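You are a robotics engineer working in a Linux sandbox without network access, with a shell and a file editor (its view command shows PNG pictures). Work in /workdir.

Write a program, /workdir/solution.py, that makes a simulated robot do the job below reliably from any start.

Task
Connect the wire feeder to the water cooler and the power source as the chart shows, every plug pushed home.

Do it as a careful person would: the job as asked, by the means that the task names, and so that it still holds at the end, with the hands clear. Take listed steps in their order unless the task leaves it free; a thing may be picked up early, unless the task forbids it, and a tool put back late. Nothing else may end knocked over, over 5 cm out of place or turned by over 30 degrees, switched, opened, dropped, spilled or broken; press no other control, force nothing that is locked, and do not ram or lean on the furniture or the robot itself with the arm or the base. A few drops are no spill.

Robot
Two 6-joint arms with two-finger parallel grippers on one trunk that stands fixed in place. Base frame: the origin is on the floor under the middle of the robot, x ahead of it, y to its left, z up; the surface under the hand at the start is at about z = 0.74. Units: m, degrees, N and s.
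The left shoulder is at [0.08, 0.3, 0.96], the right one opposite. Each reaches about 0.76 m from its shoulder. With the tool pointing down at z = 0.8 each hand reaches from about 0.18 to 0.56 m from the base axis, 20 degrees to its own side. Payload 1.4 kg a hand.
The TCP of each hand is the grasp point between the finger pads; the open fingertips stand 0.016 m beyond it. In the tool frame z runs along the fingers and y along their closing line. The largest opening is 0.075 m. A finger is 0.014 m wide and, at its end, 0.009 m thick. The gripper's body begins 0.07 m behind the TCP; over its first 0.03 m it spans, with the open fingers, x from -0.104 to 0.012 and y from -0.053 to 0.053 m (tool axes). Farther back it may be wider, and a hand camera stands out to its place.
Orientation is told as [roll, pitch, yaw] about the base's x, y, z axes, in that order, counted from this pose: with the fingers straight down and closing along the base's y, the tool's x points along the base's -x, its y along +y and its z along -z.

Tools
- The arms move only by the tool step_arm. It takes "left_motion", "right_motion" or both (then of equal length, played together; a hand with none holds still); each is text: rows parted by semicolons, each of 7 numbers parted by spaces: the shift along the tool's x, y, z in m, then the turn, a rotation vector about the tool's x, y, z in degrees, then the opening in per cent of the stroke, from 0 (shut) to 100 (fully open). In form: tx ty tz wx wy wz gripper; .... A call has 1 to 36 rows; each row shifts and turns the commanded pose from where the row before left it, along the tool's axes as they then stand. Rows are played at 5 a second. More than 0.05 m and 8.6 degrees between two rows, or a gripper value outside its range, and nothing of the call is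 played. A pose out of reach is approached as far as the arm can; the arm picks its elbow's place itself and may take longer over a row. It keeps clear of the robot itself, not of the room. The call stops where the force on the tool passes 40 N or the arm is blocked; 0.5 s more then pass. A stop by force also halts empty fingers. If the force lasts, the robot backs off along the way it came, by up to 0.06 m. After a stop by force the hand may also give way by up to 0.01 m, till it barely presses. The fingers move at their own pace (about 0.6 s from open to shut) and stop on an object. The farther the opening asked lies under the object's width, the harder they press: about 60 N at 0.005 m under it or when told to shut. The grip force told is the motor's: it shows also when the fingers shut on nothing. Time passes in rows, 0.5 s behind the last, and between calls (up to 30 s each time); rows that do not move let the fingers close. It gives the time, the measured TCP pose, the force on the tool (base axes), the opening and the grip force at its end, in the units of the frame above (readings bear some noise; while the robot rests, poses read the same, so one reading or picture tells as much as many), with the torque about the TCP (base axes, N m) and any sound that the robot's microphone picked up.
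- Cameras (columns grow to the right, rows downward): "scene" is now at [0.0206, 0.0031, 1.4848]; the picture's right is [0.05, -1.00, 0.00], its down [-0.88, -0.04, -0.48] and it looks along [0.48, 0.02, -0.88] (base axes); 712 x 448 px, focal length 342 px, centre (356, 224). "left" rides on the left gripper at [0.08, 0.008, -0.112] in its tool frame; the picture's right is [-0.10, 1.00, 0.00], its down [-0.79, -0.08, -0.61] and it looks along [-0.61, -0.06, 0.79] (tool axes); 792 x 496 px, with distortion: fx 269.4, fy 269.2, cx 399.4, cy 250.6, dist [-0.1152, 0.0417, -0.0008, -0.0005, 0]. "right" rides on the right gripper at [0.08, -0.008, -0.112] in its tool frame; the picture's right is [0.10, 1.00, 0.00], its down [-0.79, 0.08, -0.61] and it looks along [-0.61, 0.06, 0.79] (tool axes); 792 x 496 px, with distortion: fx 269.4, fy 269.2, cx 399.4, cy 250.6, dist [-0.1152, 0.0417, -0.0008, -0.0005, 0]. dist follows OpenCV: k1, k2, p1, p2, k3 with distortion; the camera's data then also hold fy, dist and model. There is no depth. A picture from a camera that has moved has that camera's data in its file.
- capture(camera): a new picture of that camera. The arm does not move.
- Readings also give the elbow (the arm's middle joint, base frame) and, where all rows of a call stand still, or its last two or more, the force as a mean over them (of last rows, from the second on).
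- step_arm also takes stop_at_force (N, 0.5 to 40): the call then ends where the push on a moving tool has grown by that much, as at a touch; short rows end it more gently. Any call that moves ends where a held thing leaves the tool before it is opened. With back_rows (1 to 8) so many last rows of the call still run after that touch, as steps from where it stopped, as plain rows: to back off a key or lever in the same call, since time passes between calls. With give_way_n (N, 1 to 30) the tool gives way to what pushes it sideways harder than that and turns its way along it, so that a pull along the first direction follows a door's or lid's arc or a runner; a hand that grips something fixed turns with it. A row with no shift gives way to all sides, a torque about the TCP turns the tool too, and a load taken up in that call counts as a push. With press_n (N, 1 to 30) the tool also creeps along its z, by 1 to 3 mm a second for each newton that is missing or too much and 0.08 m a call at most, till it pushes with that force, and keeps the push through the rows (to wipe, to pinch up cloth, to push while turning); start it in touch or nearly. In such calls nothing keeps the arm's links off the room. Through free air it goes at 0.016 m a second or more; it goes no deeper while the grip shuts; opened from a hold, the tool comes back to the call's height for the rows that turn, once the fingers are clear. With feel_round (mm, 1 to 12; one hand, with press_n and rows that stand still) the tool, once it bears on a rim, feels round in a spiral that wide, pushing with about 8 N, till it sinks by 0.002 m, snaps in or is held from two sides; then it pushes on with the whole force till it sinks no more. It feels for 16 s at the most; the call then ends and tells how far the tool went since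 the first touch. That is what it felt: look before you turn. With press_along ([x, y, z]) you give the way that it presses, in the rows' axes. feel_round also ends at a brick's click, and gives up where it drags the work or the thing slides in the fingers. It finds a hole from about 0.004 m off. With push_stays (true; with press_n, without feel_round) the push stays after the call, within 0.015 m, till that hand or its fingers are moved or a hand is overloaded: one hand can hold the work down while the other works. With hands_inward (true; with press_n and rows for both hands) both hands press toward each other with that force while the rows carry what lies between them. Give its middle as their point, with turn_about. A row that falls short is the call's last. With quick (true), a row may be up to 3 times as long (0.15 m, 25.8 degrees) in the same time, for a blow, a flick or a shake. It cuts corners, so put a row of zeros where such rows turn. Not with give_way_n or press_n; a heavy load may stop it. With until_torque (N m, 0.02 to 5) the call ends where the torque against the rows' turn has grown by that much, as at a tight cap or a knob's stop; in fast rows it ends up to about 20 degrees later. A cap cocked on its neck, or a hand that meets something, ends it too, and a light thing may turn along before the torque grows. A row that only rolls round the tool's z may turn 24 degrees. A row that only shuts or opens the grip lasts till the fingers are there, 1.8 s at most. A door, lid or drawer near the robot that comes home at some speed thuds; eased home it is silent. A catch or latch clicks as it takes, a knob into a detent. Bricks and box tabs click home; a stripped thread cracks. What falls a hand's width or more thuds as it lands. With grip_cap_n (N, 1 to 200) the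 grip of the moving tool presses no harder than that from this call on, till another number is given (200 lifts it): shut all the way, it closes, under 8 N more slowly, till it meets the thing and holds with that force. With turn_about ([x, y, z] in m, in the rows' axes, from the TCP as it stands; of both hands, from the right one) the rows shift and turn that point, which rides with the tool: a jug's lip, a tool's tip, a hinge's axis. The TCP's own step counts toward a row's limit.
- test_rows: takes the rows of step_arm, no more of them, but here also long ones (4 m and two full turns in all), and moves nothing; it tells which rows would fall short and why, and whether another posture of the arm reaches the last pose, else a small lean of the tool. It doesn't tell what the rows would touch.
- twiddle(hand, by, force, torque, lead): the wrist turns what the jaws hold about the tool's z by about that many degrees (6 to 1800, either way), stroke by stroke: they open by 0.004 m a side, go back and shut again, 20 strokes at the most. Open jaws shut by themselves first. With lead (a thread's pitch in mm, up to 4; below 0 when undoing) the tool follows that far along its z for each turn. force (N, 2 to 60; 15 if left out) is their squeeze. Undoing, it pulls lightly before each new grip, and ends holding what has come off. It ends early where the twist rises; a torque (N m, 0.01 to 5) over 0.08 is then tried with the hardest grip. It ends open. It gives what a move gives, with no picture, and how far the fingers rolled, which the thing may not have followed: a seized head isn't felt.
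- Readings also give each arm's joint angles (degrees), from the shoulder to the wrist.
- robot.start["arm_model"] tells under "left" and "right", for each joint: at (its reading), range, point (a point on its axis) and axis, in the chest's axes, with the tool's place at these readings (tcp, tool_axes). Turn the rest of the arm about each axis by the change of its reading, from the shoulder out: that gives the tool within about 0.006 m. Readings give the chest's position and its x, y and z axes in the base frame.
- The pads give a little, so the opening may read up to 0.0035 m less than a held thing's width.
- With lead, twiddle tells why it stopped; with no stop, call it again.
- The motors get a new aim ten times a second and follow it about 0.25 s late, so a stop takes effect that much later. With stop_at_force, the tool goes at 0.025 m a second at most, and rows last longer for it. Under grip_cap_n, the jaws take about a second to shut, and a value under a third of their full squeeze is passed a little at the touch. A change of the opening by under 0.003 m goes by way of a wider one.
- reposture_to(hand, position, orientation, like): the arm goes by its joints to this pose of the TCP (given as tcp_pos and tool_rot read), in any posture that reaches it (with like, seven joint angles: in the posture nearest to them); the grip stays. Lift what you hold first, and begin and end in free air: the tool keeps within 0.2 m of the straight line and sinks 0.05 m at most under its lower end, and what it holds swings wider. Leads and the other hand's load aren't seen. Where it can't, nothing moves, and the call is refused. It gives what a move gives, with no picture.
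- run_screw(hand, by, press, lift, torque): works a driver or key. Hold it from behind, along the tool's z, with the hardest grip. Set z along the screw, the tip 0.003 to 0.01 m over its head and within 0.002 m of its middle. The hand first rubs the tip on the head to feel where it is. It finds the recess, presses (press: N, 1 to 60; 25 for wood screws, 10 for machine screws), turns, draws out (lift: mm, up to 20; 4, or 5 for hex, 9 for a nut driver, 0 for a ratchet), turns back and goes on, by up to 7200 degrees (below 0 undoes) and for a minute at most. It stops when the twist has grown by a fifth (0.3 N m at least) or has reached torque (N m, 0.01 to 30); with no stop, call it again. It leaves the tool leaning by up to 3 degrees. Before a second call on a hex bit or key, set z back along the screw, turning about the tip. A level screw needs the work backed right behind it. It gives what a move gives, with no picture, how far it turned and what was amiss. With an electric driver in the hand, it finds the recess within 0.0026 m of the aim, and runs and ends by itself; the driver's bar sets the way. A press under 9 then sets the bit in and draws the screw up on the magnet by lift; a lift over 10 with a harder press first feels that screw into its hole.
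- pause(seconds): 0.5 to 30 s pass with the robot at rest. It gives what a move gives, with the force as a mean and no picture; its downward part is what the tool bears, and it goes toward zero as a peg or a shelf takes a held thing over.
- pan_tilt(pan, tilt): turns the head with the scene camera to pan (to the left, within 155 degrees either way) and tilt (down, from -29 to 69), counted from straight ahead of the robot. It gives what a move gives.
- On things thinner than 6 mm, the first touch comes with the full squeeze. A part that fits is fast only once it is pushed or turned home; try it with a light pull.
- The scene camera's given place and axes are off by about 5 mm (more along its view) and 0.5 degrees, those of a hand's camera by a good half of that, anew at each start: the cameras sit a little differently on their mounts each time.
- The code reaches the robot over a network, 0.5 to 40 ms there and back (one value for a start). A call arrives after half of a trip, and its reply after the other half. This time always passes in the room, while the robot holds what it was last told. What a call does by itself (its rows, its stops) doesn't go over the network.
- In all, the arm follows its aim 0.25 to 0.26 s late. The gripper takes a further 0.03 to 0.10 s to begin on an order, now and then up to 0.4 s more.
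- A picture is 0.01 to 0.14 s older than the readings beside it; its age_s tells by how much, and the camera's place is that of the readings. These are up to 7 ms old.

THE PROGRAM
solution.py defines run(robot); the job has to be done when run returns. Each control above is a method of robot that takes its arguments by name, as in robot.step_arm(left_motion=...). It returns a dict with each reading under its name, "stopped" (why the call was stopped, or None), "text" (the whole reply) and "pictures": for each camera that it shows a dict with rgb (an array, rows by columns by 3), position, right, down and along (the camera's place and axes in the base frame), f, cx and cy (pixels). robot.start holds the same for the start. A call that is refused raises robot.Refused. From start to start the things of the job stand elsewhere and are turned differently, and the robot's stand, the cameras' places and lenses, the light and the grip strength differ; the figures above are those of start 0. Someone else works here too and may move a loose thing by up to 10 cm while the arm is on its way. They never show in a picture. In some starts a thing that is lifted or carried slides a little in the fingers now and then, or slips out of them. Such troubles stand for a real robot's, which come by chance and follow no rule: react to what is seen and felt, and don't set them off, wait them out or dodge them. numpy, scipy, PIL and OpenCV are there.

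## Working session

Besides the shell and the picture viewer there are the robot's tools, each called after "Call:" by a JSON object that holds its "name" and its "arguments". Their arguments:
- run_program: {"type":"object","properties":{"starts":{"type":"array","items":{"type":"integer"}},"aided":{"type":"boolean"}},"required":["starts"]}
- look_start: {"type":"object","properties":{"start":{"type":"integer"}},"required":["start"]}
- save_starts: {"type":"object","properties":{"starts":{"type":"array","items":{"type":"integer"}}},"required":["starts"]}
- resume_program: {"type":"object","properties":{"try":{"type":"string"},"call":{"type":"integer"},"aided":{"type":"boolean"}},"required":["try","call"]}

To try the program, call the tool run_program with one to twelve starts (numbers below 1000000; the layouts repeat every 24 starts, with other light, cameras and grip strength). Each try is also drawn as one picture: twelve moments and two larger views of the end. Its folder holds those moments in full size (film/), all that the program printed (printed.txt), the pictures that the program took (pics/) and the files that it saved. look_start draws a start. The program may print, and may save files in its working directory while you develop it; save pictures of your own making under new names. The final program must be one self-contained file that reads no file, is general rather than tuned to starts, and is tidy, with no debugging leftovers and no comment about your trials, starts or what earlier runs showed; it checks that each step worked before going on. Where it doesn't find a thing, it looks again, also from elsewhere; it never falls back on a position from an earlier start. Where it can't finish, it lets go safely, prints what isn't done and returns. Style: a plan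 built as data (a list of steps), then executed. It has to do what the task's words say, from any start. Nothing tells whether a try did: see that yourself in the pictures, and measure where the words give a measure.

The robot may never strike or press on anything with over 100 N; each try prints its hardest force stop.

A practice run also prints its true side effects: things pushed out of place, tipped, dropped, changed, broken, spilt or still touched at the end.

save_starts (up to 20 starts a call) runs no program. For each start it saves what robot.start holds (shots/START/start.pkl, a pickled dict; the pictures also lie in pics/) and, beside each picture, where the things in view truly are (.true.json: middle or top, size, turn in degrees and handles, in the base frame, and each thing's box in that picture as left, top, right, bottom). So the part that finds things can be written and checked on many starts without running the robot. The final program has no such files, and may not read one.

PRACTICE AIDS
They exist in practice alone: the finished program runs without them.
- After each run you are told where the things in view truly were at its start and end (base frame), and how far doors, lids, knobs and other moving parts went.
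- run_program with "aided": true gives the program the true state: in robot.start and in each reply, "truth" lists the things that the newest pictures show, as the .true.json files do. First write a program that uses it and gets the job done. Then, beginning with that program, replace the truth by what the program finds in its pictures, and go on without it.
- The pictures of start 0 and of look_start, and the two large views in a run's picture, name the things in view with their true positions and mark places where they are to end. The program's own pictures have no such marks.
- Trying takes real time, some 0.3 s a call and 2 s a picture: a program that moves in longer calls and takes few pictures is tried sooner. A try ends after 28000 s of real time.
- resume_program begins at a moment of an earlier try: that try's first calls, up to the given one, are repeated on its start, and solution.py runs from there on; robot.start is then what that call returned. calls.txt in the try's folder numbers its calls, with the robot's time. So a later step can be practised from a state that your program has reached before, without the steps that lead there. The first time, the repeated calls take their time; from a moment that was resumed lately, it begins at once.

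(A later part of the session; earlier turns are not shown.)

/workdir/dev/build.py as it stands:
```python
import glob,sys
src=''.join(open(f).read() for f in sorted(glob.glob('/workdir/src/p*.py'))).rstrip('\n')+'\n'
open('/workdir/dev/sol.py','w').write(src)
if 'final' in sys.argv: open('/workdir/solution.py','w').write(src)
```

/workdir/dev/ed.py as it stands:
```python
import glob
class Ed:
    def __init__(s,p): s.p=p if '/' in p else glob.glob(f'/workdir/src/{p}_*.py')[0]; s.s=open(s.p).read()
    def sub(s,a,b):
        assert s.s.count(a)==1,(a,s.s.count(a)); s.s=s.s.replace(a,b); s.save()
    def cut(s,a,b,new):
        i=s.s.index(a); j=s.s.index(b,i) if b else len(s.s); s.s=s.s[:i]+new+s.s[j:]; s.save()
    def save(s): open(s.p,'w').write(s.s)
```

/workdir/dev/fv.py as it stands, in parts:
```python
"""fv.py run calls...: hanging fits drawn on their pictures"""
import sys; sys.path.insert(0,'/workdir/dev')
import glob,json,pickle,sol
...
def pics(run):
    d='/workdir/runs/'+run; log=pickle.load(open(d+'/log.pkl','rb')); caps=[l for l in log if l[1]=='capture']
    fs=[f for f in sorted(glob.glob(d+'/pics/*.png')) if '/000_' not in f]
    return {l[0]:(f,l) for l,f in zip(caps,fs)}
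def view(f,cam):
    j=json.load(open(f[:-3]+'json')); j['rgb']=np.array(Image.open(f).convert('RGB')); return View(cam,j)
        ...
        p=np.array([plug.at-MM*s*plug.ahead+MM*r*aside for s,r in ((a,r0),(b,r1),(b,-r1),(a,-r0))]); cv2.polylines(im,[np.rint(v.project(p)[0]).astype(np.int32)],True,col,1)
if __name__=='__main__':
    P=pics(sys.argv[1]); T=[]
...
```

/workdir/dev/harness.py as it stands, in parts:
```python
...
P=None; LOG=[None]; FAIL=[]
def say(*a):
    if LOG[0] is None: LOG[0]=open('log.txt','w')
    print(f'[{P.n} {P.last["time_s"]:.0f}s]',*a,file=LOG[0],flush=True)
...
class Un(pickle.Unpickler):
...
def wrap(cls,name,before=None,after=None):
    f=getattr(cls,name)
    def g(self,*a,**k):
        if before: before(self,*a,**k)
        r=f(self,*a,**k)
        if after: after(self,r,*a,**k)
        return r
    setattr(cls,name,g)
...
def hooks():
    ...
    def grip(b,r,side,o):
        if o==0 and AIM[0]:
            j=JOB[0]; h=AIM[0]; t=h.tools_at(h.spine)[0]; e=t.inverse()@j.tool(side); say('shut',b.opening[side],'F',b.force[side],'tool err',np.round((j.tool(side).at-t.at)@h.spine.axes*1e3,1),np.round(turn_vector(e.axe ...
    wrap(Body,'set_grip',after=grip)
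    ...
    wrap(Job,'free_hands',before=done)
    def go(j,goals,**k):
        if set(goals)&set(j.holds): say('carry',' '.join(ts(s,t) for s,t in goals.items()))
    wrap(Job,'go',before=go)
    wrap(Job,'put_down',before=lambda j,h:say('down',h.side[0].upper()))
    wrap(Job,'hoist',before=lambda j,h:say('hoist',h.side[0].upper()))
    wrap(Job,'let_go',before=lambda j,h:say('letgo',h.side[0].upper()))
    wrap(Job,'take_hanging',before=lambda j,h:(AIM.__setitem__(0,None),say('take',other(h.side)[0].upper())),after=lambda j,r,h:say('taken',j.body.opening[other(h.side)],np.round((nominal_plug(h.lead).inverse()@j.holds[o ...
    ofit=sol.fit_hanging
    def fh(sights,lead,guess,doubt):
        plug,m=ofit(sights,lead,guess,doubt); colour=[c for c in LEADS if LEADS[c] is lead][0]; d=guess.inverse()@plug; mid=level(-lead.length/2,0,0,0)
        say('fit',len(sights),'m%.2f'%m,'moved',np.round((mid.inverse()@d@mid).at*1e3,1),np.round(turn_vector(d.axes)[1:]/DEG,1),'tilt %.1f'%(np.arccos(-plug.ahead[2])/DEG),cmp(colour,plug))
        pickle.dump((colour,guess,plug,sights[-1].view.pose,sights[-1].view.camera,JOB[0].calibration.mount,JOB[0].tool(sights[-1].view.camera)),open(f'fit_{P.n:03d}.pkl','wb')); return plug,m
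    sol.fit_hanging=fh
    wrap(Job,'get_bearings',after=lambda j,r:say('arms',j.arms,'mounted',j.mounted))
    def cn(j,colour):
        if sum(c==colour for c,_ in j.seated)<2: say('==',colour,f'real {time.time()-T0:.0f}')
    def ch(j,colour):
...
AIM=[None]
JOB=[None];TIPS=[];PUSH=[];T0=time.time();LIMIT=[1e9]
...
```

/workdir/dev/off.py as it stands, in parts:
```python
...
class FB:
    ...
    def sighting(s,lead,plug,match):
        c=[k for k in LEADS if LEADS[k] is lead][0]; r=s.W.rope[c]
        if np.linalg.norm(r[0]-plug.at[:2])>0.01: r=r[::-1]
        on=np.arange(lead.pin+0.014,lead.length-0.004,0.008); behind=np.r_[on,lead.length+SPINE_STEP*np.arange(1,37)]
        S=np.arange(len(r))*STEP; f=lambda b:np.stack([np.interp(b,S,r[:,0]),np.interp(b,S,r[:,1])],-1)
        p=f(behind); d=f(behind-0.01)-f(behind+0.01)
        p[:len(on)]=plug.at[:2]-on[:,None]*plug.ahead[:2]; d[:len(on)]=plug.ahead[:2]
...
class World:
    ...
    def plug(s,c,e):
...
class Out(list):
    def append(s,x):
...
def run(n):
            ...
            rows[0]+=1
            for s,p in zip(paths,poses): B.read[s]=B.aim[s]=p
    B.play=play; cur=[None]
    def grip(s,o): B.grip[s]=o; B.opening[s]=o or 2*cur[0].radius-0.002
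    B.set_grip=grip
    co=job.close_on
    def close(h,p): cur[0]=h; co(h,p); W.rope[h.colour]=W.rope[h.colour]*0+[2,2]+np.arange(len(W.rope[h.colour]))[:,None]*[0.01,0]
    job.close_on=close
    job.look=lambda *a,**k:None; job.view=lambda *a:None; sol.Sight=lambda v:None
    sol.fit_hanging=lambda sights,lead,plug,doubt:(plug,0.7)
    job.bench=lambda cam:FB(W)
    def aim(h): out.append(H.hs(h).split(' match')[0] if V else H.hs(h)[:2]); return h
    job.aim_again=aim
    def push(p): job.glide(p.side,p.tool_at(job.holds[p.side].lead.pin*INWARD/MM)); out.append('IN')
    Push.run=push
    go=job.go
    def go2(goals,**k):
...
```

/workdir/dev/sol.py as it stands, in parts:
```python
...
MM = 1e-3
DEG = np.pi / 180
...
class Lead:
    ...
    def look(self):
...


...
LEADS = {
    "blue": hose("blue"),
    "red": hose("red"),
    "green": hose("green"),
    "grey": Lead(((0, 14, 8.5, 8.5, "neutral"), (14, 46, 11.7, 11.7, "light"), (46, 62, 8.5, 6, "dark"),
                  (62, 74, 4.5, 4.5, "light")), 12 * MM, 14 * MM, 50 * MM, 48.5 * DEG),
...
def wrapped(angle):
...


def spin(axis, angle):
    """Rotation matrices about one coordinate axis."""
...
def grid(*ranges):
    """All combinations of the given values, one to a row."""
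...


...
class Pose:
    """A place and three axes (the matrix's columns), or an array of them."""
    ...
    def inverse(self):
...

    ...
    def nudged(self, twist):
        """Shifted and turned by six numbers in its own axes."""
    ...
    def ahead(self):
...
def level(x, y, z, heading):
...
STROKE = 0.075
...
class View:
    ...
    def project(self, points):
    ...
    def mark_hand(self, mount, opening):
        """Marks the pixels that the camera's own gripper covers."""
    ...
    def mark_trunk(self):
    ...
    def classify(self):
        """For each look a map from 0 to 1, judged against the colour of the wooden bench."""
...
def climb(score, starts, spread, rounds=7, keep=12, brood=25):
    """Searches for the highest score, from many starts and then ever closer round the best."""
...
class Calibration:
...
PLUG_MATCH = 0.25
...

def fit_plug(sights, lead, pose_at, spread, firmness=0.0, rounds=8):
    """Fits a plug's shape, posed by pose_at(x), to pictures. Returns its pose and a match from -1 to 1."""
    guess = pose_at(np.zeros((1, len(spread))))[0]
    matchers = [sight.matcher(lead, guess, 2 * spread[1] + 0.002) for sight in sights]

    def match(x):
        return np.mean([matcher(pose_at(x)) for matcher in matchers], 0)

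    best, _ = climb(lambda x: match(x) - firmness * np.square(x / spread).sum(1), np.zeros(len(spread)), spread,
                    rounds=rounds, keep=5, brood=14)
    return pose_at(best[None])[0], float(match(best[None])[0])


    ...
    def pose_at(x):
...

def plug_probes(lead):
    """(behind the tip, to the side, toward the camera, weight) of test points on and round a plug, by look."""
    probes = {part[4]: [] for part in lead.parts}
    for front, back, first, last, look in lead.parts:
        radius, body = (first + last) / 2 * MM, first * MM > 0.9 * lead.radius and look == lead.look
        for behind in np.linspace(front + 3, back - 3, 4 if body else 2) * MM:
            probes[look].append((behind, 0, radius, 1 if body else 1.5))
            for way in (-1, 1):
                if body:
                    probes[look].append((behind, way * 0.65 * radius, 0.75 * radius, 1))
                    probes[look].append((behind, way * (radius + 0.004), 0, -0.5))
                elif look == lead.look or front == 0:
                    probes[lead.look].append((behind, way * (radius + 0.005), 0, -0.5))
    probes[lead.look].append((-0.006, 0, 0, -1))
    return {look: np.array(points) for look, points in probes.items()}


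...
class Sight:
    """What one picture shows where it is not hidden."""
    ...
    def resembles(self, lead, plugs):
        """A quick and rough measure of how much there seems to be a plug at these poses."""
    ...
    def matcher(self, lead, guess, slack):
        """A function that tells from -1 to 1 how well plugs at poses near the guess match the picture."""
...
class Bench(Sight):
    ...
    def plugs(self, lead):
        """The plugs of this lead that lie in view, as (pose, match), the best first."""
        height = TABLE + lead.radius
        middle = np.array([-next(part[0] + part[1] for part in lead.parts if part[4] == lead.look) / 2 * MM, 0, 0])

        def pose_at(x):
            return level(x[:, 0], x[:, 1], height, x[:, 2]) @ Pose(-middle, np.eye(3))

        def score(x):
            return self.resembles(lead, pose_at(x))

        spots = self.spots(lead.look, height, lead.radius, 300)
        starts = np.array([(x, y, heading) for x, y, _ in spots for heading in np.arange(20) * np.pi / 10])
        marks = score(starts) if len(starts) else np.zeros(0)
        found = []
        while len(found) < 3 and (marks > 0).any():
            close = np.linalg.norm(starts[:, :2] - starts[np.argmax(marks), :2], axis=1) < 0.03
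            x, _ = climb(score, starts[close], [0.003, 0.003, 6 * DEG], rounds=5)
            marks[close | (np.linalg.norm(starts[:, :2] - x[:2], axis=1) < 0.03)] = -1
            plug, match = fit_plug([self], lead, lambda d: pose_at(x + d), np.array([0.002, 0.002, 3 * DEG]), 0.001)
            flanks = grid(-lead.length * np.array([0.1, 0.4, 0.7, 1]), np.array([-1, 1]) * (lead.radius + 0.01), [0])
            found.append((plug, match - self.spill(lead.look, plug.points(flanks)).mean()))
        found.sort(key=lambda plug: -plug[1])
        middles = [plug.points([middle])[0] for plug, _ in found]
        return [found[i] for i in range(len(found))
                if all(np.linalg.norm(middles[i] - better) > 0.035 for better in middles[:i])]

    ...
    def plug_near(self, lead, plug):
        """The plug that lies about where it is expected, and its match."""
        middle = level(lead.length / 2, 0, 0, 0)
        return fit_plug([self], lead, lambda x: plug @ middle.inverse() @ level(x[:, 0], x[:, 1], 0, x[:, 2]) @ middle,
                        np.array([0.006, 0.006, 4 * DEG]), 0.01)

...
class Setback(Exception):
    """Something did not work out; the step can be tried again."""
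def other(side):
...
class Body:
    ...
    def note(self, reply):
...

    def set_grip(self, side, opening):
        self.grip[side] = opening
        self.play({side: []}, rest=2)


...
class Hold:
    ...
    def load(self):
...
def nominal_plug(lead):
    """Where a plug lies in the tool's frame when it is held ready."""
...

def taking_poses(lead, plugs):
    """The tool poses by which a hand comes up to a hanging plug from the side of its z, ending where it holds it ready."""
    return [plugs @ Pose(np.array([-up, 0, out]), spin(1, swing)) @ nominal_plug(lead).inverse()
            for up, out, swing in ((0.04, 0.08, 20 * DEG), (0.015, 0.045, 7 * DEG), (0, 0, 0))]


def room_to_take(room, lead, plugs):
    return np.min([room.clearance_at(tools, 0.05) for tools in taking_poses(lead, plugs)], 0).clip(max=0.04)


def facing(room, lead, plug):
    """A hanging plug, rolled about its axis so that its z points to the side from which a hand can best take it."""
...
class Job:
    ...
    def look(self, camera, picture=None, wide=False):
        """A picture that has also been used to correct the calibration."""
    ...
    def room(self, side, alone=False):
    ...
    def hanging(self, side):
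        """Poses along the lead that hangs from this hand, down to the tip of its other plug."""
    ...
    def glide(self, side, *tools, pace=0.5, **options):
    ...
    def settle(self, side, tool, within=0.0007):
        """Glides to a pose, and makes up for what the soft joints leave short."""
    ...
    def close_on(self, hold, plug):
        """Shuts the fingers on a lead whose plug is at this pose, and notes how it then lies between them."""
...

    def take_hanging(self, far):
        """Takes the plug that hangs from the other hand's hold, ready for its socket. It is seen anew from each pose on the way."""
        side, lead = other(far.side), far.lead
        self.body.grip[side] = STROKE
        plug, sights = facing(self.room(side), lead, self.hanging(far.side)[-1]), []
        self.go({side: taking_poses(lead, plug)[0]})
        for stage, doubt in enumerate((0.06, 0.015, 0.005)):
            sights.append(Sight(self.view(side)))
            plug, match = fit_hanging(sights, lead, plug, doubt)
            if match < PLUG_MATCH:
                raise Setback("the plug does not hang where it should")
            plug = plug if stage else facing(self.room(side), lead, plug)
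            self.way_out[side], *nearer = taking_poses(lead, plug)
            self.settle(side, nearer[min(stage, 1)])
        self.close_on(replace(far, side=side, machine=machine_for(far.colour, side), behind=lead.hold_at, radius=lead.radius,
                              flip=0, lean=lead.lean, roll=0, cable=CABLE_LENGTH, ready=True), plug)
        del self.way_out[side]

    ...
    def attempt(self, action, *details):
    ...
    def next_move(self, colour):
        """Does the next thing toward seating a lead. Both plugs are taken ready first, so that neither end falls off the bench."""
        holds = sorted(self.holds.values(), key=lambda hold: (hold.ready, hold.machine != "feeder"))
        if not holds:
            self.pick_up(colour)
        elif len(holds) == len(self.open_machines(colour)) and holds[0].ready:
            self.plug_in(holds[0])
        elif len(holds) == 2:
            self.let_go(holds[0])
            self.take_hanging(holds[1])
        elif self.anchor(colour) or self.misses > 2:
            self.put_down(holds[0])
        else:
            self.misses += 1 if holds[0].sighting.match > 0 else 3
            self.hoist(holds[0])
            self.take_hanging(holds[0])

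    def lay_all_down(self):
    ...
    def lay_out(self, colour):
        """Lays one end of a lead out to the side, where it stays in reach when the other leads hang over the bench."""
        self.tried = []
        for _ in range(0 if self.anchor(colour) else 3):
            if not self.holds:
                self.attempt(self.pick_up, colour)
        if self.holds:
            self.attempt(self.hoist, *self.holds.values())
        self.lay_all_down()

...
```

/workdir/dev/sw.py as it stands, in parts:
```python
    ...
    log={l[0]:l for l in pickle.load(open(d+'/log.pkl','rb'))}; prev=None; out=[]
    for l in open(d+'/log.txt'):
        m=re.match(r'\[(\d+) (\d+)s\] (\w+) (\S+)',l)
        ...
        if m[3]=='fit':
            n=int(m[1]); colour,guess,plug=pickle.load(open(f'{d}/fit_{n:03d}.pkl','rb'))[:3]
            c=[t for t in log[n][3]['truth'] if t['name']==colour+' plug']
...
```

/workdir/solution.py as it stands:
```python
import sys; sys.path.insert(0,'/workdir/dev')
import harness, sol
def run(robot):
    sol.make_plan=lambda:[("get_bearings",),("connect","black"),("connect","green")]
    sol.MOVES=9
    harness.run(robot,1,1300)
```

```bash
cd /workdir; python3 - <<'E'
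import sys; sys.path.insert(0,'dev')
from ed import Ed
e=Ed('p4')
e.sub("(-lead.length - 0.016, 0.008)","(-lead.parts[-1][1] * MM - 0.004, 0.008)")
E
python3 dev/build.py
cat > dev/h1.py <<'E'
import sys; sys.path.insert(0,'/workdir/dev')
from fv import *
import re
np.set_printoptions(precision=1,suppress=True,linewidth=200)
def cases(pat):
    for d in sorted(glob.glob('/workdir/runs/'+pat)):
        run=d.split('/')[-1]; P=pics(run); cur=[]
        for l in open(d+'/log.txt'):
            m=re.match(r'\[(\d+) (\d+)s\] fit (\d)',l)
            if not m: continue
            n=int(m[1]); colour,guess,plug,pose,cam,mount,tool=pickle.load(open(f'{d}/fit_{n:03d}.pkl','rb'))[:7]
            c=[t for t in P[n][1][3]['truth'] if t['name']==colour+' plug']
            t=min(c,key=lambda t:np.linalg.norm(np.array(t['centre'])-plug.at)) if c else None
            if m[3]=='1': cur=[]
            cur.append(dict(run=run,n=n,f=P[n][0],cam=cam,pose=pose,mount=mount[cam],t=t,guess=guess,plug=plug,colour=colour,tool=tool))
            if m[3]=='2' and all(c['t'] for c in cur) and np.abs(np.subtract(cur[0]['t']['centre'],t['centre'])).max()<0.0015: yield list(cur)
def sight(c):
    v=view(c['f'],c['cam']); v.pose=c['pose']; v.mark_trunk(); v.mark_hand(c['mount'],STROKE); v.classify(); return Sight(v)
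def cable_of(lead,length=120): r=lead.parts[-1][2]; return replace(lead,parts=((0,length,r,r,lead.look),),radius=r*MM)
def fit2(sights,lead,guess,bend=1,rounds=14):
    middle=level(lead.hold_at,0,0,0); cab=cable_of(lead)
    def poses(x):
        p=(guess@middle.inverse()).nudged(np.insert(x[:,:5],3,0,axis=1))@middle
        return p,(p@level(-lead.length,0,0,0)).nudged(np.c_[0*x[:,:4],bend*x[:,5:]])
    spread=np.array([0.004,0.003,0.004,3*DEG,3*DEG,2*DEG,2*DEG]); x=np.zeros(7)
    for k in (1,0.4):
        g=poses(x[None]); ms=[(s.matcher(lead,g[0][0],0.008*k),s.matcher(cab,g[1][0],0.014*k)) for s in sights]
        def match(x):
            p,c=poses(x); return np.mean([[a(p),b(c)] for a,b in ms],0)
        x,_=climb(lambda x:match(x).mean(0)-0.002*np.square(x[:,5:]/spread[5:]).sum(1),x,spread*k,rounds=8,keep=5,brood=20)
    p,c=poses(x[None]); return p[0],c[0],match(x[None])[:,0]
def vert(p): return Pose(p.at,level(0,0,0,np.arctan2(p.axes[1,2],p.axes[0,2])).axes@spin(1,np.pi/2))
def tl(p,ref): return np.arcsin(p.ahead@ref.axes[:,1:])/DEG
if __name__=='__main__':
  for cs in cases(sys.argv[1]):
    lead=LEADS[cs[0]['colour']]; S=[sight(c) for c in cs]; t=cs[1]['t']; ref=vert(cs[1]['guess']); mid=cs[1]['guess']@level(-lead.length/2,0,0,0)
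    g=Pose(mid.at,ref.axes)@level(lead.length/2,0,0,0); o=''
    for ss in ([S[0]],[S[1]],S):
        p,c,m=fit2(ss,lead,g); e=(np.array(t['centre'])-(p@level(-lead.length/2,0,0,0)).at)@ref.axes*1e3
        o+=' | %.2f %.2f T%4.0f%4.0f%4.0f p%5.1f%5.1f c%5.1f%5.1f'%(*m,*e,*tl(p,ref),*tl(c,ref))
    print(cs[0]['run'][9:],cs[0]['n'],cs[0]['colour'][:3],cs[0]['cam'][0],'t',t['tilt'],int(wrapped(t['yaw']*DEG-ref.heading*0-np.arctan2(ref.axes[1,2],ref.axes[0,2]))/DEG),o,flush=True)
E
time timeout 580 python3 dev/h1.py '028*'
```

```text
1 37 bla r t 2 -142  | 0.99 0.82 T  -2   1   2 p  2.0 -6.9 c -1.9 -6.3 | 0.82 0.92 T   1   2  -0 p  1.0 -1.0 c -1.9 -2.0 | 0.78 0.98 T  -4   1   2 p  2.0 -0.9 c -2.9  0.5
1 49 bla r t 3 -142  | 0.89 0.94 T  -5   0   4 p  1.3 -1.3 c -2.0 -4.9 | 0.92 0.90 T  -7   1   2 p  1.9 -0.9 c -1.9 -1.8 | 0.92 0.87 T  -4   0   4 p  1.1  3.5 c -3.2  2.6
1 142 gre l t 2 27  | 0.86 0.44 T -13  -1  16 p -0.3  3.2 c -3.5  2.8 | 0.92 0.90 T -17   1  11 p -0.7  5.2 c -2.7  6.4 | 0.73 0.52 T  -4  -1   6 p -1.8 -0.4 c -2.3  2.0
1 171 gre r t 4 78  | 0.90 0.66 T  -7   3   9 p -3.9 -2.5 c -0.4 -3.1 | 0.95 0.90 T -12   2   6 p -3.0 -1.6 c -0.2 -0.4 | 0.76 0.72 T  -0   1   4 p -2.7  1.7 c  0.0 -1.5
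1 260 gre l t 2 -162  | 0.86 0.66 T -21  -1  25 p  3.8  6.6 c  4.0  8.2 | 0.81 0.82 T -14  -2  12 p  3.2  4.6 c  3.8  4.2 | 0.69 0.70 T  -8  -1  11 p  3.1  4.9 c  3.9  6.0
2 20 bla r t 3 141  | 0.75 0.33 T -20  -1  22 p -2.6 -0.4 c -1.9 -2.9 | 0.88 0.73 T  -8  -1   6 p -2.5  0.7 c -2.4  3.1 | 0.72 0.52 T -12  -1   9 p -2.0 -1.7 c -2.4 -1.6
2 43 bla r t 3 138  | 0.88 0.24 T -22   0  24 p -2.8 -2.2 c -1.7 -2.4 | 0.99 0.67 T -15   1   9 p -3.5 -0.6 c -2.5 -0.8 | 0.84 0.46 T -14   1  13 p -3.8 -0.6 c -2.6 -2.9
2 100 gre l t 1 5  | 0.90 0.84 T  -4   2  11 p  1.1  2.2 c -1.3  2.3 | 0.84 0.93 T   1   2   4 p -0.0  2.3 c -0.6  2.3 | 0.84 0.83 T   2   2   4 p  0.7  2.3 c -1.0  3.3
2 115 gre r t 3 83  | 0.89 0.13 T   3   3   5 p -3.7  0.9 c -3.7  1.4 | 0.91 0.82 T   1   3   5 p -3.3  2.0 c -2.1  1.2 | 0.87 0.45 T   5   2   3 p -3.4  1.8 c -2.1  2.2
2 141 gre r t 4 86  | 0.93 0.77 T   0  -1   5 p -4.4 -3.3 c -1.9 -4.3 | 0.81 0.96 T   4  -1   2 p -3.2  3.3 c -1.5  2.7 | 0.80 0.92 T   2  -1   3 p -3.9  3.3 c -1.4  2.2
2 157 gre r t 4 86  | 0.92 0.78 T   2  -1   2 p -4.6  0.2 c -1.9  1.0 | 0.94 0.91 T  -3   0   5 p -4.0  2.9 c -1.6  0.5 | 0.88 0.85 T  -0  -0   4 p -4.2  1.7 c -1.2  1.6
20 37 bla r t 3 139  | 0.92 0.93 T   2  -1  -2 p -2.4 -5.8 c -1.7 -7.2 | 0.98 0.94 T   3  -2   0 p -2.9 -2.8 c  0.4 -0.3 | 0.87 0.94 T   4  -2  -1 p -1.7  0.0 c -1.3  1.0
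20 48 bla r t 3 137  | 0.94 0.93 T  -2   0   1 p -2.5 -7.7 c -1.8 -7.0 | 0.92 0.98 T   0  -0   1 p -3.2 -1.6 c -0.6 -3.6 | 0.89 0.98 T   1  -0   0 p -2.1 -2.1 c -1.7 -2.4
20 65 bla r t 3 140  | 0.93 0.94 T  -4  -0   3 p -2.2 -2.4 c -2.0 -3.5 | 0.95 1.02 T  -1   1   1 p -2.6 -2.9 c -1.7 -2.3 | 0.92 0.95 T  -1   0   1 p -2.5 -1.5 c -1.6 -1.8
20 83 bla r t 3 138  | 0.85 0.79 T  10  -1  -8 p -2.0 -3.5 c -2.7 -5.5 | 0.86 0.91 T   7  -1  -2 p -3.1  0.8 c -0.4 -1.8 | 0.92 0.81 T   3  -1  -2 p -2.5 -1.1 c -1.4 -1.4
20 112 bla r t 2 20  | 0.92 0.96 T   0  -0  -2 p -0.0 -6.4 c  3.6 -6.9 | 0.69 1.08 T  10  -0  -3 p  0.2  0.9 c  4.2 -1.2 | 0.84 0.94 T   2  -1  -2 p  0.6 -2.5 c  3.4 -3.3
20 149 gre r t 4 167  | 0.90 0.87 T  -5  -1   5 p -4.0  2.8 c -5.4  3.6 | 0.83 0.84 T  -5  -0   2 p -4.5 -0.2 c -4.2 -0.9 | 0.84 0.85 T  -1  -1   1 p -3.9  3.5 c -5.6  6.0
20 165 gre r t 4 166  | 0.95 0.90 T  -9  -1   9 p -3.8  5.4 c -5.0  2.5 | 0.87 0.89 T  -9  -1   4 p -4.6  4.2 c -4.6  4.1 | 0.81 0.87 T  -1  -1   2 p -4.2  3.3 c -4.6  3.4
20 181 gre l t 3 110  | 0.90 0.37 T -17   3  22 p  3.5  3.3 c  1.7  4.0 | 0.89 0.74 T -18   1  10 p  1.2  0.7 c  1.0  3.6 | 0.76 0.49 T  -4   1  10 p  2.5 -1.4 c -0.2  0.8
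20 194 gre l t 2 118  | 0.77 0.53 T -14   0  20 p  1.7  1.6 c  0.9  1.2 | 0.81 0.80 T -12  -1  11 p  1.7  5.0 c  0.9  6.8 | 0.68 0.67 T  -6  -1   9 p  3.1  4.7 c  0.6  5.9
20 205 gre l t 2 107  | 0.85 0.35 T -11   0  18 p  3.1  0.2 c  0.9  1.0 | 0.80 0.89 T -13   1   9 p  3.2  3.3 c  0.4  4.2 | 0.71 0.56 T  -2   1   5 p  2.5  1.8 c  0.6  3.4
20 216 gre l t 2 110  | 0.83 0.50 T -19   2  23 p  3.9  4.1 c  1.7  5.8 | 0.71 0.78 T -13  -1   9 p  2.6  7.5 c  0.5  8.8 | 0.72 0.54 T  -3   0   8 p  2.5  0.0 c  0.1  1.1
3 20 bla r t 3 142  | 0.98 0.39 T   1   1   1 p -2.7 -5.5 c -2.0 -5.0 | 0.90 0.94 T  -0  -0   1 p -2.3 -1.5 c -1.2 -2.6 | 0.89 0.60 T   2   0  -1 p -2.5 -3.4 c -1.4 -3.4
3 37 bla r t 4 148  | 0.83 0.67 T   3   1  -1 p -3.1 -2.6 c -3.7 -0.9 | 0.92 0.94 T   5   0  -2 p -3.8 -4.7 c -1.9 -1.9 | 0.96 0.79 T   0   0   0 p -3.3 -3.2 c -2.6 -2.4
3 50 bla r t 4 151  | 0.94 0.97 T  -4   2   4 p -3.3 -3.8 c -3.8 -4.1 | 0.85 1.04 T   0   0   1 p -3.1 -1.7 c -2.6 -2.4 | 0.90 0.94 T   3   1  -1 p -3.3 -3.8 c -3.1 -1.4
5 43 bla l t 25 5  | 0.99 0.37 T -20  -2  19 p 18.7 -5.7 c 17.7 -7.9 | 0.82 -0.11 T -28 -10  15 p 10.2 -9.4 c  7.2 -8.8 | 0.86 0.75 T -30  -8  25 p 21.3 -6.6 c 19.3 -8.2
5 107 bla l t 25 10  | 0.68 -0.09 T -53  -4  42 p  4.6 -6.4 c -0.8 -8.8 | 0.50 0.72 T -27  -8  38 p 17.9  0.0 c 20.4  2.7 | 0.46 0.56 T -36  -7  31 p 15.3 -9.1 c 21.1 -6.6
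5 259 gre r t 2 -65  | 0.90 0.79 T  -3  -1   9 p  1.2 -1.6 c -1.4 -0.5 | 0.92 0.75 T  -5  -0   5 p  0.9  3.1 c -2.8  1.4 | 0.74 0.84 T   3  -0   3 p  2.1  6.0 c -3.2  4.9
real	1m20.625s
user	1m19.797s
sys	0m0.627s
```

```bash
cd /workdir; sed -n 80,242p src/p3_calib.py
```

```text
    def front(self):
        """The frame of the bench: in front of the feeder's middle, in line with the cooler's panel."""
        feeder, cooler = self.panel("feeder"), self.panel("cooler")
        middle = feeder.toward(cooler, 0.5)
        return middle @ level((middle.inverse() @ cooler).at[0], (middle.inverse() @ feeder).at[1], 0, 0)

    def socket(self, name, colour):
        """The socket's mouth; x points into it."""
        return self.panel(name) @ Pose(on_panel(MACHINES[name].sockets[colour]), np.eye(3))

    def stand(self, side, state=None):
        """The frame in which an arm's model holds."""
        error = (self.state if state is None else state)[self.SLOTS[side]]
        hand = forward(side, self.first_joints[side] + error[:6]).at
        return Pose(self.first_tool[side].at + error[6:] - self.ARM_TILT @ hand, self.ARM_TILT)

    def true_joints(self, side, read, state=None):
        return backward(side, read) + (self.state if state is None else state)[self.SLOTS[side]][:6]

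    def read_joints(self, side, q):
        return q - self.state[self.SLOTS[side]][:6]

    def tool(self, side, q, state=None):
        return self.stand(side, state) @ forward(side, q)

    def joints(self, side, tool):
        return backward(side, self.stand(side).inverse() @ tool)

    def true_tool(self, side, read, state=None):
        return self.tool(side, self.true_joints(side, read, state), state)

    def read_tool(self, side, tool):
        return forward(side, self.read_joints(side, self.joints(side, tool)))

    def balls(self, side, q, opening):
        centres, radii = arm_balls(side, q, opening)
        return self.stand(side).points(centres), radii

    def camera(self, view, state=None):
        side = view.camera
        if side == "scene":
            return view.read.nudged((self.state if state is None else state)[self.SLOTS[side]])
        return self.true_tool(side, view.read @ self.told_mount[side].inverse(), state) @ self.mount[side]

    def fit_mount(self, view, opening):
        """Finds where a hand's camera really sits from the outline of its open fingers."""
        finger = outline(FINGER_OUTLINE + [0, opening / 2, 0], 3.5 * MM)
        edges = np.vstack([finger[:, ::-1], finger * [1, -1, 1]])
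        told = self.told_mount[view.camera]

        def edges_at(x):
            mount = told.nudged(x)
            return (edges - mount.at) @ mount.axes

        fits = [fit_edges(view, edges_at, np.diag(self.MOUNT_SPREAD ** -2), np.r_[x, y, 0, 0, 0, 0], (8, 6, 4, 3, 2))
                for x, y in grid((-0.002, 0.002), (-0.002, 0.002))]
        x, _, matched, _ = max(fits, key=lambda fit: fit[2])
        if matched > 0.6 * len(edges):
            self.mount[view.camera] = told.nudged(x)
        return matched > 0.6 * len(edges)

    def find_machines(self, view):
        """Looks anew, in the head camera's picture, for each machine that is not where it is thought to be."""
        evidence = view.evidence(view.robot, 0.2)
        into_camera = view.pose.inverse()
        shares = []
        for name, way in (("feeder", 0), ("cooler", 1), ("power", -1)):
            def panel_at(x):
                return into_camera @ level(x[..., 0], x[..., 1], SOCKET_ROW, x[..., 2])

            def score(x):
                return machine_match(view, name, evidence, panel_at(x))

            def fitted(place):
                x, _, matched, _ = fit_edges(view, lambda x: panel_at(place + x).points(EDGES[name]),
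                                             np.diag(np.power(self.MACHINE_SPREAD, -2)), np.zeros(3), (4, 3, 2, 2), view.robot)
                return matched / len(EDGES[name]), place + x

            slot = self.SLOTS[name]
            share = fitted(self.state[slot])[0]
            if share < 0.6:
                starts = self.places_beside_feeder(name, way) if way else grid(
                    np.arange(0.2, 0.75, 0.012), np.arange(-0.55, 0.55, 0.015), np.arange(-60, 61, 8) * DEG)
                best = starts[np.argsort(-score(starts))[:60]]
                guesses = [climb(score, some, [0.008, 0.008, 3 * DEG])[0] for some in (best, *best[::12])]
                better, place = max(map(fitted, guesses), key=lambda fit: fit[0])
                if better > 1.2 * share:
                    share, self.state[slot] = better, place
                    self.covariance[slot], self.covariance[:, slot] = 0, 0
                    self.covariance[slot, slot] = np.diag(np.square(self.MACHINE_SPREAD))
            shares.append(share)
        return shares

    def places_beside_feeder(self, name, way):
        feeder = self.panel("feeder")
        apart = (MACHINES["feeder"].width + MACHINES[name].width) / 2
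        near = grid(np.arange(-0.12, 0.12, 0.008), way * (apart + np.arange(0, 0.18, 0.008)), np.arange(-24, 25, 4) * DEG)
        return np.column_stack([feeder.points(near * [1, 1, 0])[:, :2], near[:, 2] + feeder.heading])

    def update(self, view, hidden, wide=False):
        """Fits the panels in a picture. On success the picture's pose and the calibration are corrected."""
        spread = np.array(self.PICTURE_SPREAD) * (0.3 if view.camera == "scene" else 3 if wide else 1)
        prior = np.diag(np.r_[np.zeros(33), spread ** 2])
        prior[:33, :33] = self.covariance
        view.pose = self.camera(view)
        shown = {}
        for name, edges in EDGES.items():
            panel = self.panel(name)
            facing = unit(panel.points(edges[:, 0]) - view.pose.at) @ panel.ahead > 0.2
            shown[name] = edges[facing & (view.project(panel.points(edges[:, 0]))[1] | wide)]
        if sum(len(edges) for edges in shown.values()) < 40:
            return False

        def camera_at(x):
            return self.camera(view, self.state + x[:33]).nudged(x[33:])

        def edges_at(x):
            back = camera_at(x).inverse()
            return np.vstack([(back @ self.panel(name, self.state + x[:33])).points(edges)
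                              for name, edges in shown.items()])

        start = self.rough_fit(view, camera_at, prior) if wide else np.zeros(39)
        spans = (4, 3, 3, 2, 2) if view.camera == "scene" else (10, 8, 6, 4, 3, 2, 2)
        x, information, matched, visible = fit_edges(view, edges_at, np.linalg.inv(prior), start, spans, hidden)
        if matched < max(30, 0.4 * visible) or x @ np.linalg.solve(prior, x) > 60:
            return False
        view.pose = camera_at(x)
        self.state = self.state + x[:33]
        self.covariance = np.linalg.inv(information)[:33, :33] + np.diag([0.0003 ** 2] * 33)
        return True

    def rough_fit(self, view, camera_at, prior):
        """A first guess for update from the panels' colours, while the joints' errors are still unknown."""
        back = view.pose.inverse()
        changes = [back @ camera_at(1e-5 * e) for e in np.eye(39)]
        slope = np.array([np.r_[change.at, turn_vector(change.axes)] for change in changes]).T / 1e-5
        root = np.linalg.cholesky(slope @ prior @ slope.T)
        evidence = view.evidence(view.robot, 0.2)

        def score(x):
            cameras = view.pose.nudged(x @ root.T).inverse()
            return (sum(machine_match(view, name, evidence, cameras @ self.panel(name)) for name in MACHINES)
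                    - 0.3 * (x ** 2).sum(1))

        best, _ = climb(score, 1.3 * RANDOM.normal(size=(3000, 6)), 0.35, rounds=9, brood=40)
        return prior @ slope.T @ np.linalg.solve(root.T, best)

    def boxes(self, seated):
        """The machines with their handles and knobs, and the plugs that sit in them with the start of their cables."""
        boxes = []
        for colour, name in seated:
            lead = LEADS[colour]
            boxes.append(Box(self.socket(name, colour), (lead.pin - lead.length - STIFF_END, -lead.radius, -lead.radius),
                             (0, lead.radius, lead.radius)))
        for name, design in MACHINES.items():
            panel, half, top = self.panel(name), design.width / 2, design.top - SOCKET_ROW
            boxes.append(Box(panel, (0, -half, -0.1), (design.depth, half, top)))
            boxes.append(Box(panel, (0.04, -0.015, top), (design.depth - 0.04, 0.015, top + 0.045)))
            for knob in on_panel(design.knobs) if design.knobs else ():
                boxes.append(Box(panel, knob - [0.022, 0.017, 0.017], knob + [0, 0.017, 0.017]))
        return boxes
```

```bash
cd /workdir; python3 - <<'E'
import sys; sys.path.insert(0,'dev')
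from ed import Ed
e=Ed('p4')
e.cut("def fit_plug(sights","def plug_probes",'''def fit_plug(sight, lead, pose_at, spread, firmness):
    """Fits a plug's shape, posed by pose_at(x), to a picture. Returns its pose and a match from -1 to 1."""
    match = sight.matcher(lead, pose_at(np.zeros((1, len(spread))))[0], 2 * spread[1] + 0.002)
    best, _ = climb(lambda x: match(pose_at(x)) - firmness * np.square(x / spread).sum(1), np.zeros(len(spread)), spread,
                    rounds=8, keep=5, brood=14)
    return pose_at(best[None])[0], float(match(pose_at(best[None]))[0])


def fit_hanging(sights, lead, guess, doubt):
    """The same for a plug in the air with some of its cable, in several pictures. Its place is known but for so much doubt."""
    middle = level(lead.length / 2, 0, 0, 0)
    cable = replace(lead, parts=((0, 120, *lead.parts[-1][2:]),), radius=lead.cable_radius)
    spread = np.array([0.004, 0.003, 0.004, 3 * DEG, 3 * DEG, 2 * DEG, 2 * DEG])

    def poses(x):
        plugs = (guess @ middle.inverse()).nudged(np.insert(x[:, :5], 3, 0, axis=1)) @ middle
        return plugs, (plugs @ level(-lead.length, 0, 0, 0)).nudged(np.column_stack([0 * x[:, :4], x[:, 5:]]))

    def resemblance(x):
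        return sum(sight.resembles(lead, poses(x)[0]) for sight in sights) - np.square(x[:, :3] / doubt) @ [4, 1, 1]

    def match(x):
        return np.mean([matcher(pose) for pair in matchers for matcher, pose in zip(pair, poses(x))], 0)

    across = np.arange(-doubt, doubt, 0.004)
    best, _ = climb(resemblance, grid(across[::3] / 2, across, across, *[[0]] * 4), 0.003 * (np.arange(7) < 3), rounds=5)
    for share in (1, 0.4):
        plugs, cables = poses(best[None])
        matchers = [(sight.matcher(lead, plugs[0], 0.008 * share), sight.matcher(cable, cables[0], 0.014 * share)) for sight in sights]
        best, _ = climb(lambda x: match(x) - 0.002 * np.square(x / spread)[:, 3:].sum(1), best, share * spread, rounds=7, keep=5, brood=18)
    return poses(best[None])[0][0], float(match(best[None])[0])


''')
e.sub("fit_plug([self], lead, lambda d","fit_plug(self, lead, lambda d")
e.sub("return fit_plug([self], lead, lambda x","return fit_plug(self, lead, lambda x")
e=Ed('p6')
e.cut("def taking_poses","def room_to_take",'''def taking_poses(lead, plugs):
    """The tool poses by which a hand comes up to a hanging plug from the side of its z: afar, to either side, near, and holding it."""
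    return [plugs @ Pose(MM * np.array([-up, aside, out]), spin(1, swing * DEG)) @ nominal_plug(lead).inverse()
            for up, aside, out, swing in ((40, 0, 85, 20), (25, 45, 65, 12), (25, -45, 65, 12), (10, 0, 40, 6), (0, 0, 0, 0))]


''')
e=Ed('p7')
e.cut("    def take_hanging","        self.close_on(replace(far",'''    def watch_hanging(self, side, lead, plug):
        """Finds a hanging plug, and waits till it has stopped swinging."""
        last = np.zeros(2)
        for _ in range(8):
            sight = Sight(self.view(side))
            seen, match = fit_hanging([sight], lead, plug, 0.07)
            if match < PLUG_MATCH:
                raise Setback("the plug does not hang where it should")
            pixel = sight.view.project(seen.at - lead.length / 2 * seen.ahead)[0]
            if np.linalg.norm(pixel - last) < 2.5:
                break
            last = pixel
            self.body.wait(1.5)
        return seen

    def take_hanging(self, far):
        """Takes the plug that hangs from the other hand's hold, ready for its socket, after a look at it from three sides."""
        side, lead = other(far.side), far.lead
        self.body.grip[side] = STROKE
        plug, sights = facing(self.room(side), lead, self.hanging(far.side)[-1]), []
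        self.go({side: taking_poses(lead, plug)[0]})
        plug = facing(self.room(side), lead, self.watch_hanging(side, lead, plug))
        self.way_out[side], *lookouts, _ = taking_poses(lead, plug)
        for tool in lookouts:
            self.glide(side, tool, pace=0.7, rest=1)
            sights.append(Sight(self.look(side)))
        plug, match = fit_hanging(sights, lead, plug, 0.025)
        if match < 2 * PLUG_MATCH:
            raise Setback("the plug does not hang still")
        self.settle(side, taking_poses(lead, plug)[-1])
''')
e=Ed('p5')
e.sub('''    def set_grip(self''','''    def wait(self, seconds):
        self.note(self.robot.pause(seconds=seconds))

    def set_grip(self''')
e=Ed('dev/harness.py')
e.sub("pickle.dump((colour,guess,plug,sights[-1].view.pose,sights[-1].view.camera,JOB[0].calibration.mount,JOB[0].tool(sights[-1].view.camera)),","pickle.dump((colour,guess,plug,sights[-1].view.pose,sights[-1].view.camera,JOB[0].calibration.mount,JOB[0].tool(sights[-1].view.camera),[(s.view.n,s.view.pose,s.view.raw,getattr(s.view,'anchored',None)) for s in sights]),")
e.sub("    ofit=sol.fit_hanging\n","    wrap(Job,'view',after=lambda j,v,*a,**k:(setattr(v,'n',P.n),setattr(v,'raw',v.pose)))\n    ofit=sol.fit_hanging\n")
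e.sub("'tilt %.1f'%(np.arccos(-plug.ahead[2])/DEG)","'tilt %.1f'%(np.arccos(-plug.ahead[2])/DEG),''.join(str(getattr(s.view,'anchored',''))[:1] for s in sights)")
e.sub("        if o==0 and AIM[0]:\n","        if o==0 and not AIM[0]: say('shut',b.opening[side])\n        if o==0 and AIM[0]:\n")
E
python3 dev/build.py; grep -h -B0 "Setback" runs/028*/log.txt | sed -E 's/^\[[^]]*\] //' | sort | uniq -c; python3 - <<'E'
import pickle,glob,re
for d in sorted(glob.glob('/workdir/runs/028*')):
    log={l[0]:l for l in pickle.load(open(d+'/log.pkl','rb'))}
    print(d[-8:],[(int(m[1]),log[int(m[1])][3]['left_opening'],log[int(m[1])][3]['right_opening']) for m in (re.match(r'\[(\d+) .*did not close',l) for l in open(d+'/log.txt')) if m])
E
sed -E 's/ +/ /g' runs/028_start2/log.txt | cut -c1-130 | sed -n 3,45p
```

```text
      2 !! Setback: the black lead is not in view and in reach
     19 !! Setback: the fingers did not close on it alone
      1 !! Setback: the hanging plug is out of reach
      1 !! Setback: the plug did not click home
      3 !! Setback: the plug did not find the socket
     17 !! Setback: the plug does not hang where it should
      1 !! Setback: the right arm fell short
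      1 !! Setback: there is no clear way
     44 --
8_start1 [(31, 0.0246, 0.0001), (103, 0.0157, 0.0244), (165, 0.0156, 0.0001), (183, 0.0156, 0.0)]
8_start2 [(94, 0.0, 0.0163), (123, 0.0157, 0.0), (151, 0.0157, 0.0001), (167, 0.0157, 0.0002)]
_start20 [(59, 0.0246, 0.0001), (77, 0.0246, 0.0), (159, 0.0161, 0.0001), (228, 0.0, 0.0158)]
8_start3 [(31, 0.0248, 0.0001), (44, 0.0248, 0.0), (59, 0.0248, 0.0001), (101, 0.0096, 0.0)]
8_start5 [(186, 0.0196, 0.0248), (203, 0.0343, 0.0), (228, 0.0, 0.007)]
[10 23s] hold L~f 21/+26@87 s34 flip l0 r0 m2 match 0.88 T(1 -1.5 0.0) tilt 90
[12 30s] aimed [-0. -1.6] -0.9 
[15 36s] shut 0.0247 F [1.1 0.5 0.2] tool err [-0.6 -0.2 0.4] [-0. 0.1 0. ]
[16 37s] hoist L
[16 37s] carry L 14/+14@31 h70 dip-60 r-135
[18 50s] take R
[20 55s] fit 1 m0.62 moved [ 0.2 -15.1 -10.4] [-1.9 -3.8] tilt 4.4 T(-7 1.1 11.5) tilt 3
[24 59s] fit 2 m0.65 moved [-1.2 0.5 0.1] [-9.7 0. ] tilt 12.1 T(-3 -0.2 12.2) tilt 3
[27 63s] fit 3 m0.12 moved [2.4 1. 0.3] [5. 1.3] tilt 6.9 T(-17 -1.2 -45.8) tilt 5
[27 63s] !! Setback: the plug does not hang where it should
[29 70s] hoist L
[29 70s] carry L 14/+14@31 h70 dip-60 r-135
[30 72s] take R
[32 78s] fit 1 m0.79 moved [ 8.5 -15.5 -18.2] [-8.4 -3. ] tilt 9.0 T(-12 1.2 21.8) tilt 3
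[36 82s] fit 2 m0.80 moved [-5.4 -1.2 5.5] [-8.9 0.5] tilt 17.3 T(-6 0.6 14.9) tilt 3
[38 85s] fit 3 m0.19 moved [ 3.5 1.2 -3.4] [ 5.7 -0.1] tilt 11.9 T(-28 -5.7 -44.5) tilt 3
[38 85s] !! Setback: the plug does not hang where it should
[40 92s] hoist L
[40 92s] carry L 14/+14@31 h70 dip-60 r-135
[41 94s] take R
[43 99s] fit 1 m0.93 moved [ 11.7 -13.9 -24. ] [-4.6 -3. ] tilt 5.7 T(-16 1.5 23.9) tilt 3
[45 101s] fit 2 m0.74 moved [-6.8 0.2 8.2] [-3.8 -0. ] tilt 9.0 T(-8 -0.4 16.3) tilt 3
[48 104s] fit 3 m0.20 moved [ 2.2 -0.1 1.9] [2.2 0.7] tilt 6.7 T(-19 -3.3 -37.2) tilt 6
[48 104s] !! Setback: the plug does not hang where it should
[50 112s] down L
[51 112s] carry L 19/+45@81 h8
[52 121s] | heard: thud, thud
[53 124s] | heard: thud
[57 130s] | heard: thud, thud
[65 155s] nohold
[65 155s] !! Setback: the black lead is not in view and in reach
[72 178s] nohold
[72 178s] !! Setback: the black lead is not in view and in reach
[72 178s] == green real 314
[73 178s] hold R~p 12/-41@-87 s28 l0 r0 m3 match 0.75 T(1 2.7 0.0) tilt 90
[75 186s] look right False drift [-0. 0. 0.] [0. 0. 0.] [-0.2 0.5 0.4 -2.5 0.4 6.5]
[75 186s] aimed [0.1 3.7] -1.9 
[78 192s] shut 0.0163 F [-0.8 0.2 0.7] tool err [-0. -1.1 0.8] [-0. -0.1 0.1]
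[79 193s] hoist R
[79 193s] carry R 18/+13@-104 h67 dip-75 r150
[81 203s] take L
[83 208s] fit 1 m0.91 moved [-4.3 -0.4 -8.4] [-8.6 1.2] tilt 8.9 T(2 2.7 4.3) tilt 1
[86 212s] fit 2 m0.41 moved [-4.5 -1.2 6.4] [2.8 3.9] tilt 8.2 T(6 -3.7 4.3) tilt 2
```

View /workdir/runs/028_start2/film.png

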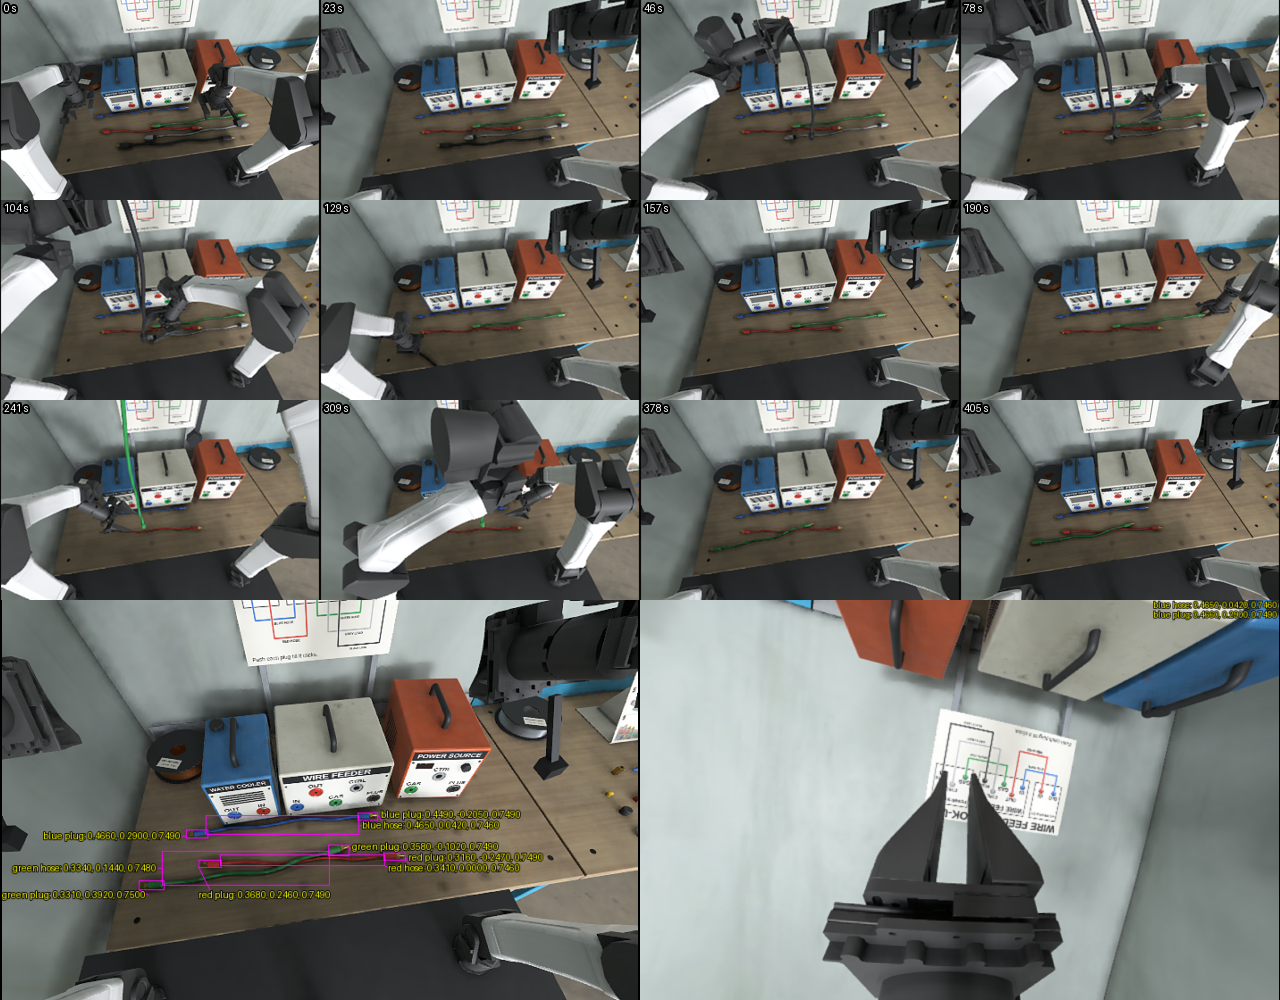

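```bash
cd /workdir; python3 - <<'E'
import sys; sys.path.insert(0,'dev')
from ed import Ed
e=Ed('p7')
e.sub('''        if self.holds:
            self.attempt(self.hoist, *self.holds.values())
        self.lay_all_down()''','''        self.lay_all_down()''')
e.sub("self.misses > 2:","self.misses > 4:")
e.sub("self.misses += 1 if holds[0].sighting.match > 0 else 3","self.misses += 1 if holds[0].sighting.match > 0 else 5")
s=open('dev/off.py').read().replace("job.look=lambda *a,**k:None; job.view=lambda *a:None; sol.Sight=lambda v:None","job.look=lambda *a,**k:None; job.watch_hanging=lambda s,l,p:p; sol.Sight=lambda v:None")
open('dev/off.py','w').write(s)
E
python3 dev/build.py; cat > dev/h2.py <<'E'
import sys; sys.path.insert(0,'/workdir/dev')
from h1 import *
import time
for i,cs in enumerate(cases('028_start20')):
    lead=LEADS[cs[0]['colour']]; S=[sight(c) for c in cs]; t=time.process_time()
    for k in range(2):
        p,m=fit_hanging(S[:1],lead,cs[0]['guess'],0.07); print(round(m,2),S[0].view.project(p.at-lead.length/2*p.ahead)[0],(cs[0]['t']['centre']-(p.at-lead.length/2*p.ahead))*1e3,end=' | ')
    print('%.1f'%((time.process_time()-t)/2))
    if i>5: break
E
python3 dev/h2.py
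```

```text
0.92 [376.  168.6] [-0.3  2.1 -2.1] | 0.9 [376.1 168.9] [-0.6  2.7 -2.5] | 0.8
0.96 [368.9 168.4] [ 1.  -2.5  3.4] | 0.97 [369.3 167.7] [ 1.1 -4.3  4.5] | 0.8
0.93 [374.2 169.2] [ 0.9 -2.5  2.4] | 0.92 [374.4 169.5] [ 0.4 -1.2  1.4] | 0.8
0.72 [372.3 162.3] [ -4.5  17.8 -20.3] | 0.84 [373.  163.8] [-1.5  5.  -4.8] | 0.7
0.94 [400.8 162.8] [-0.8  2.5 -1.4] | 0.93 [400.8 162.8] [-1.4  6.6 -5.9] | 0.8
0.9 [382.9 162.1] [ 0.2 -5.   4.2] | 0.89 [383.1 162.1] [ 0.  -5.   4.2] | 0.7
0.89 [379.8 165.8] [ 0.3 -6.7  5.7] | 0.86 [379.9 165.6] [-0.2 -4.6  3.1] | 0.7
```

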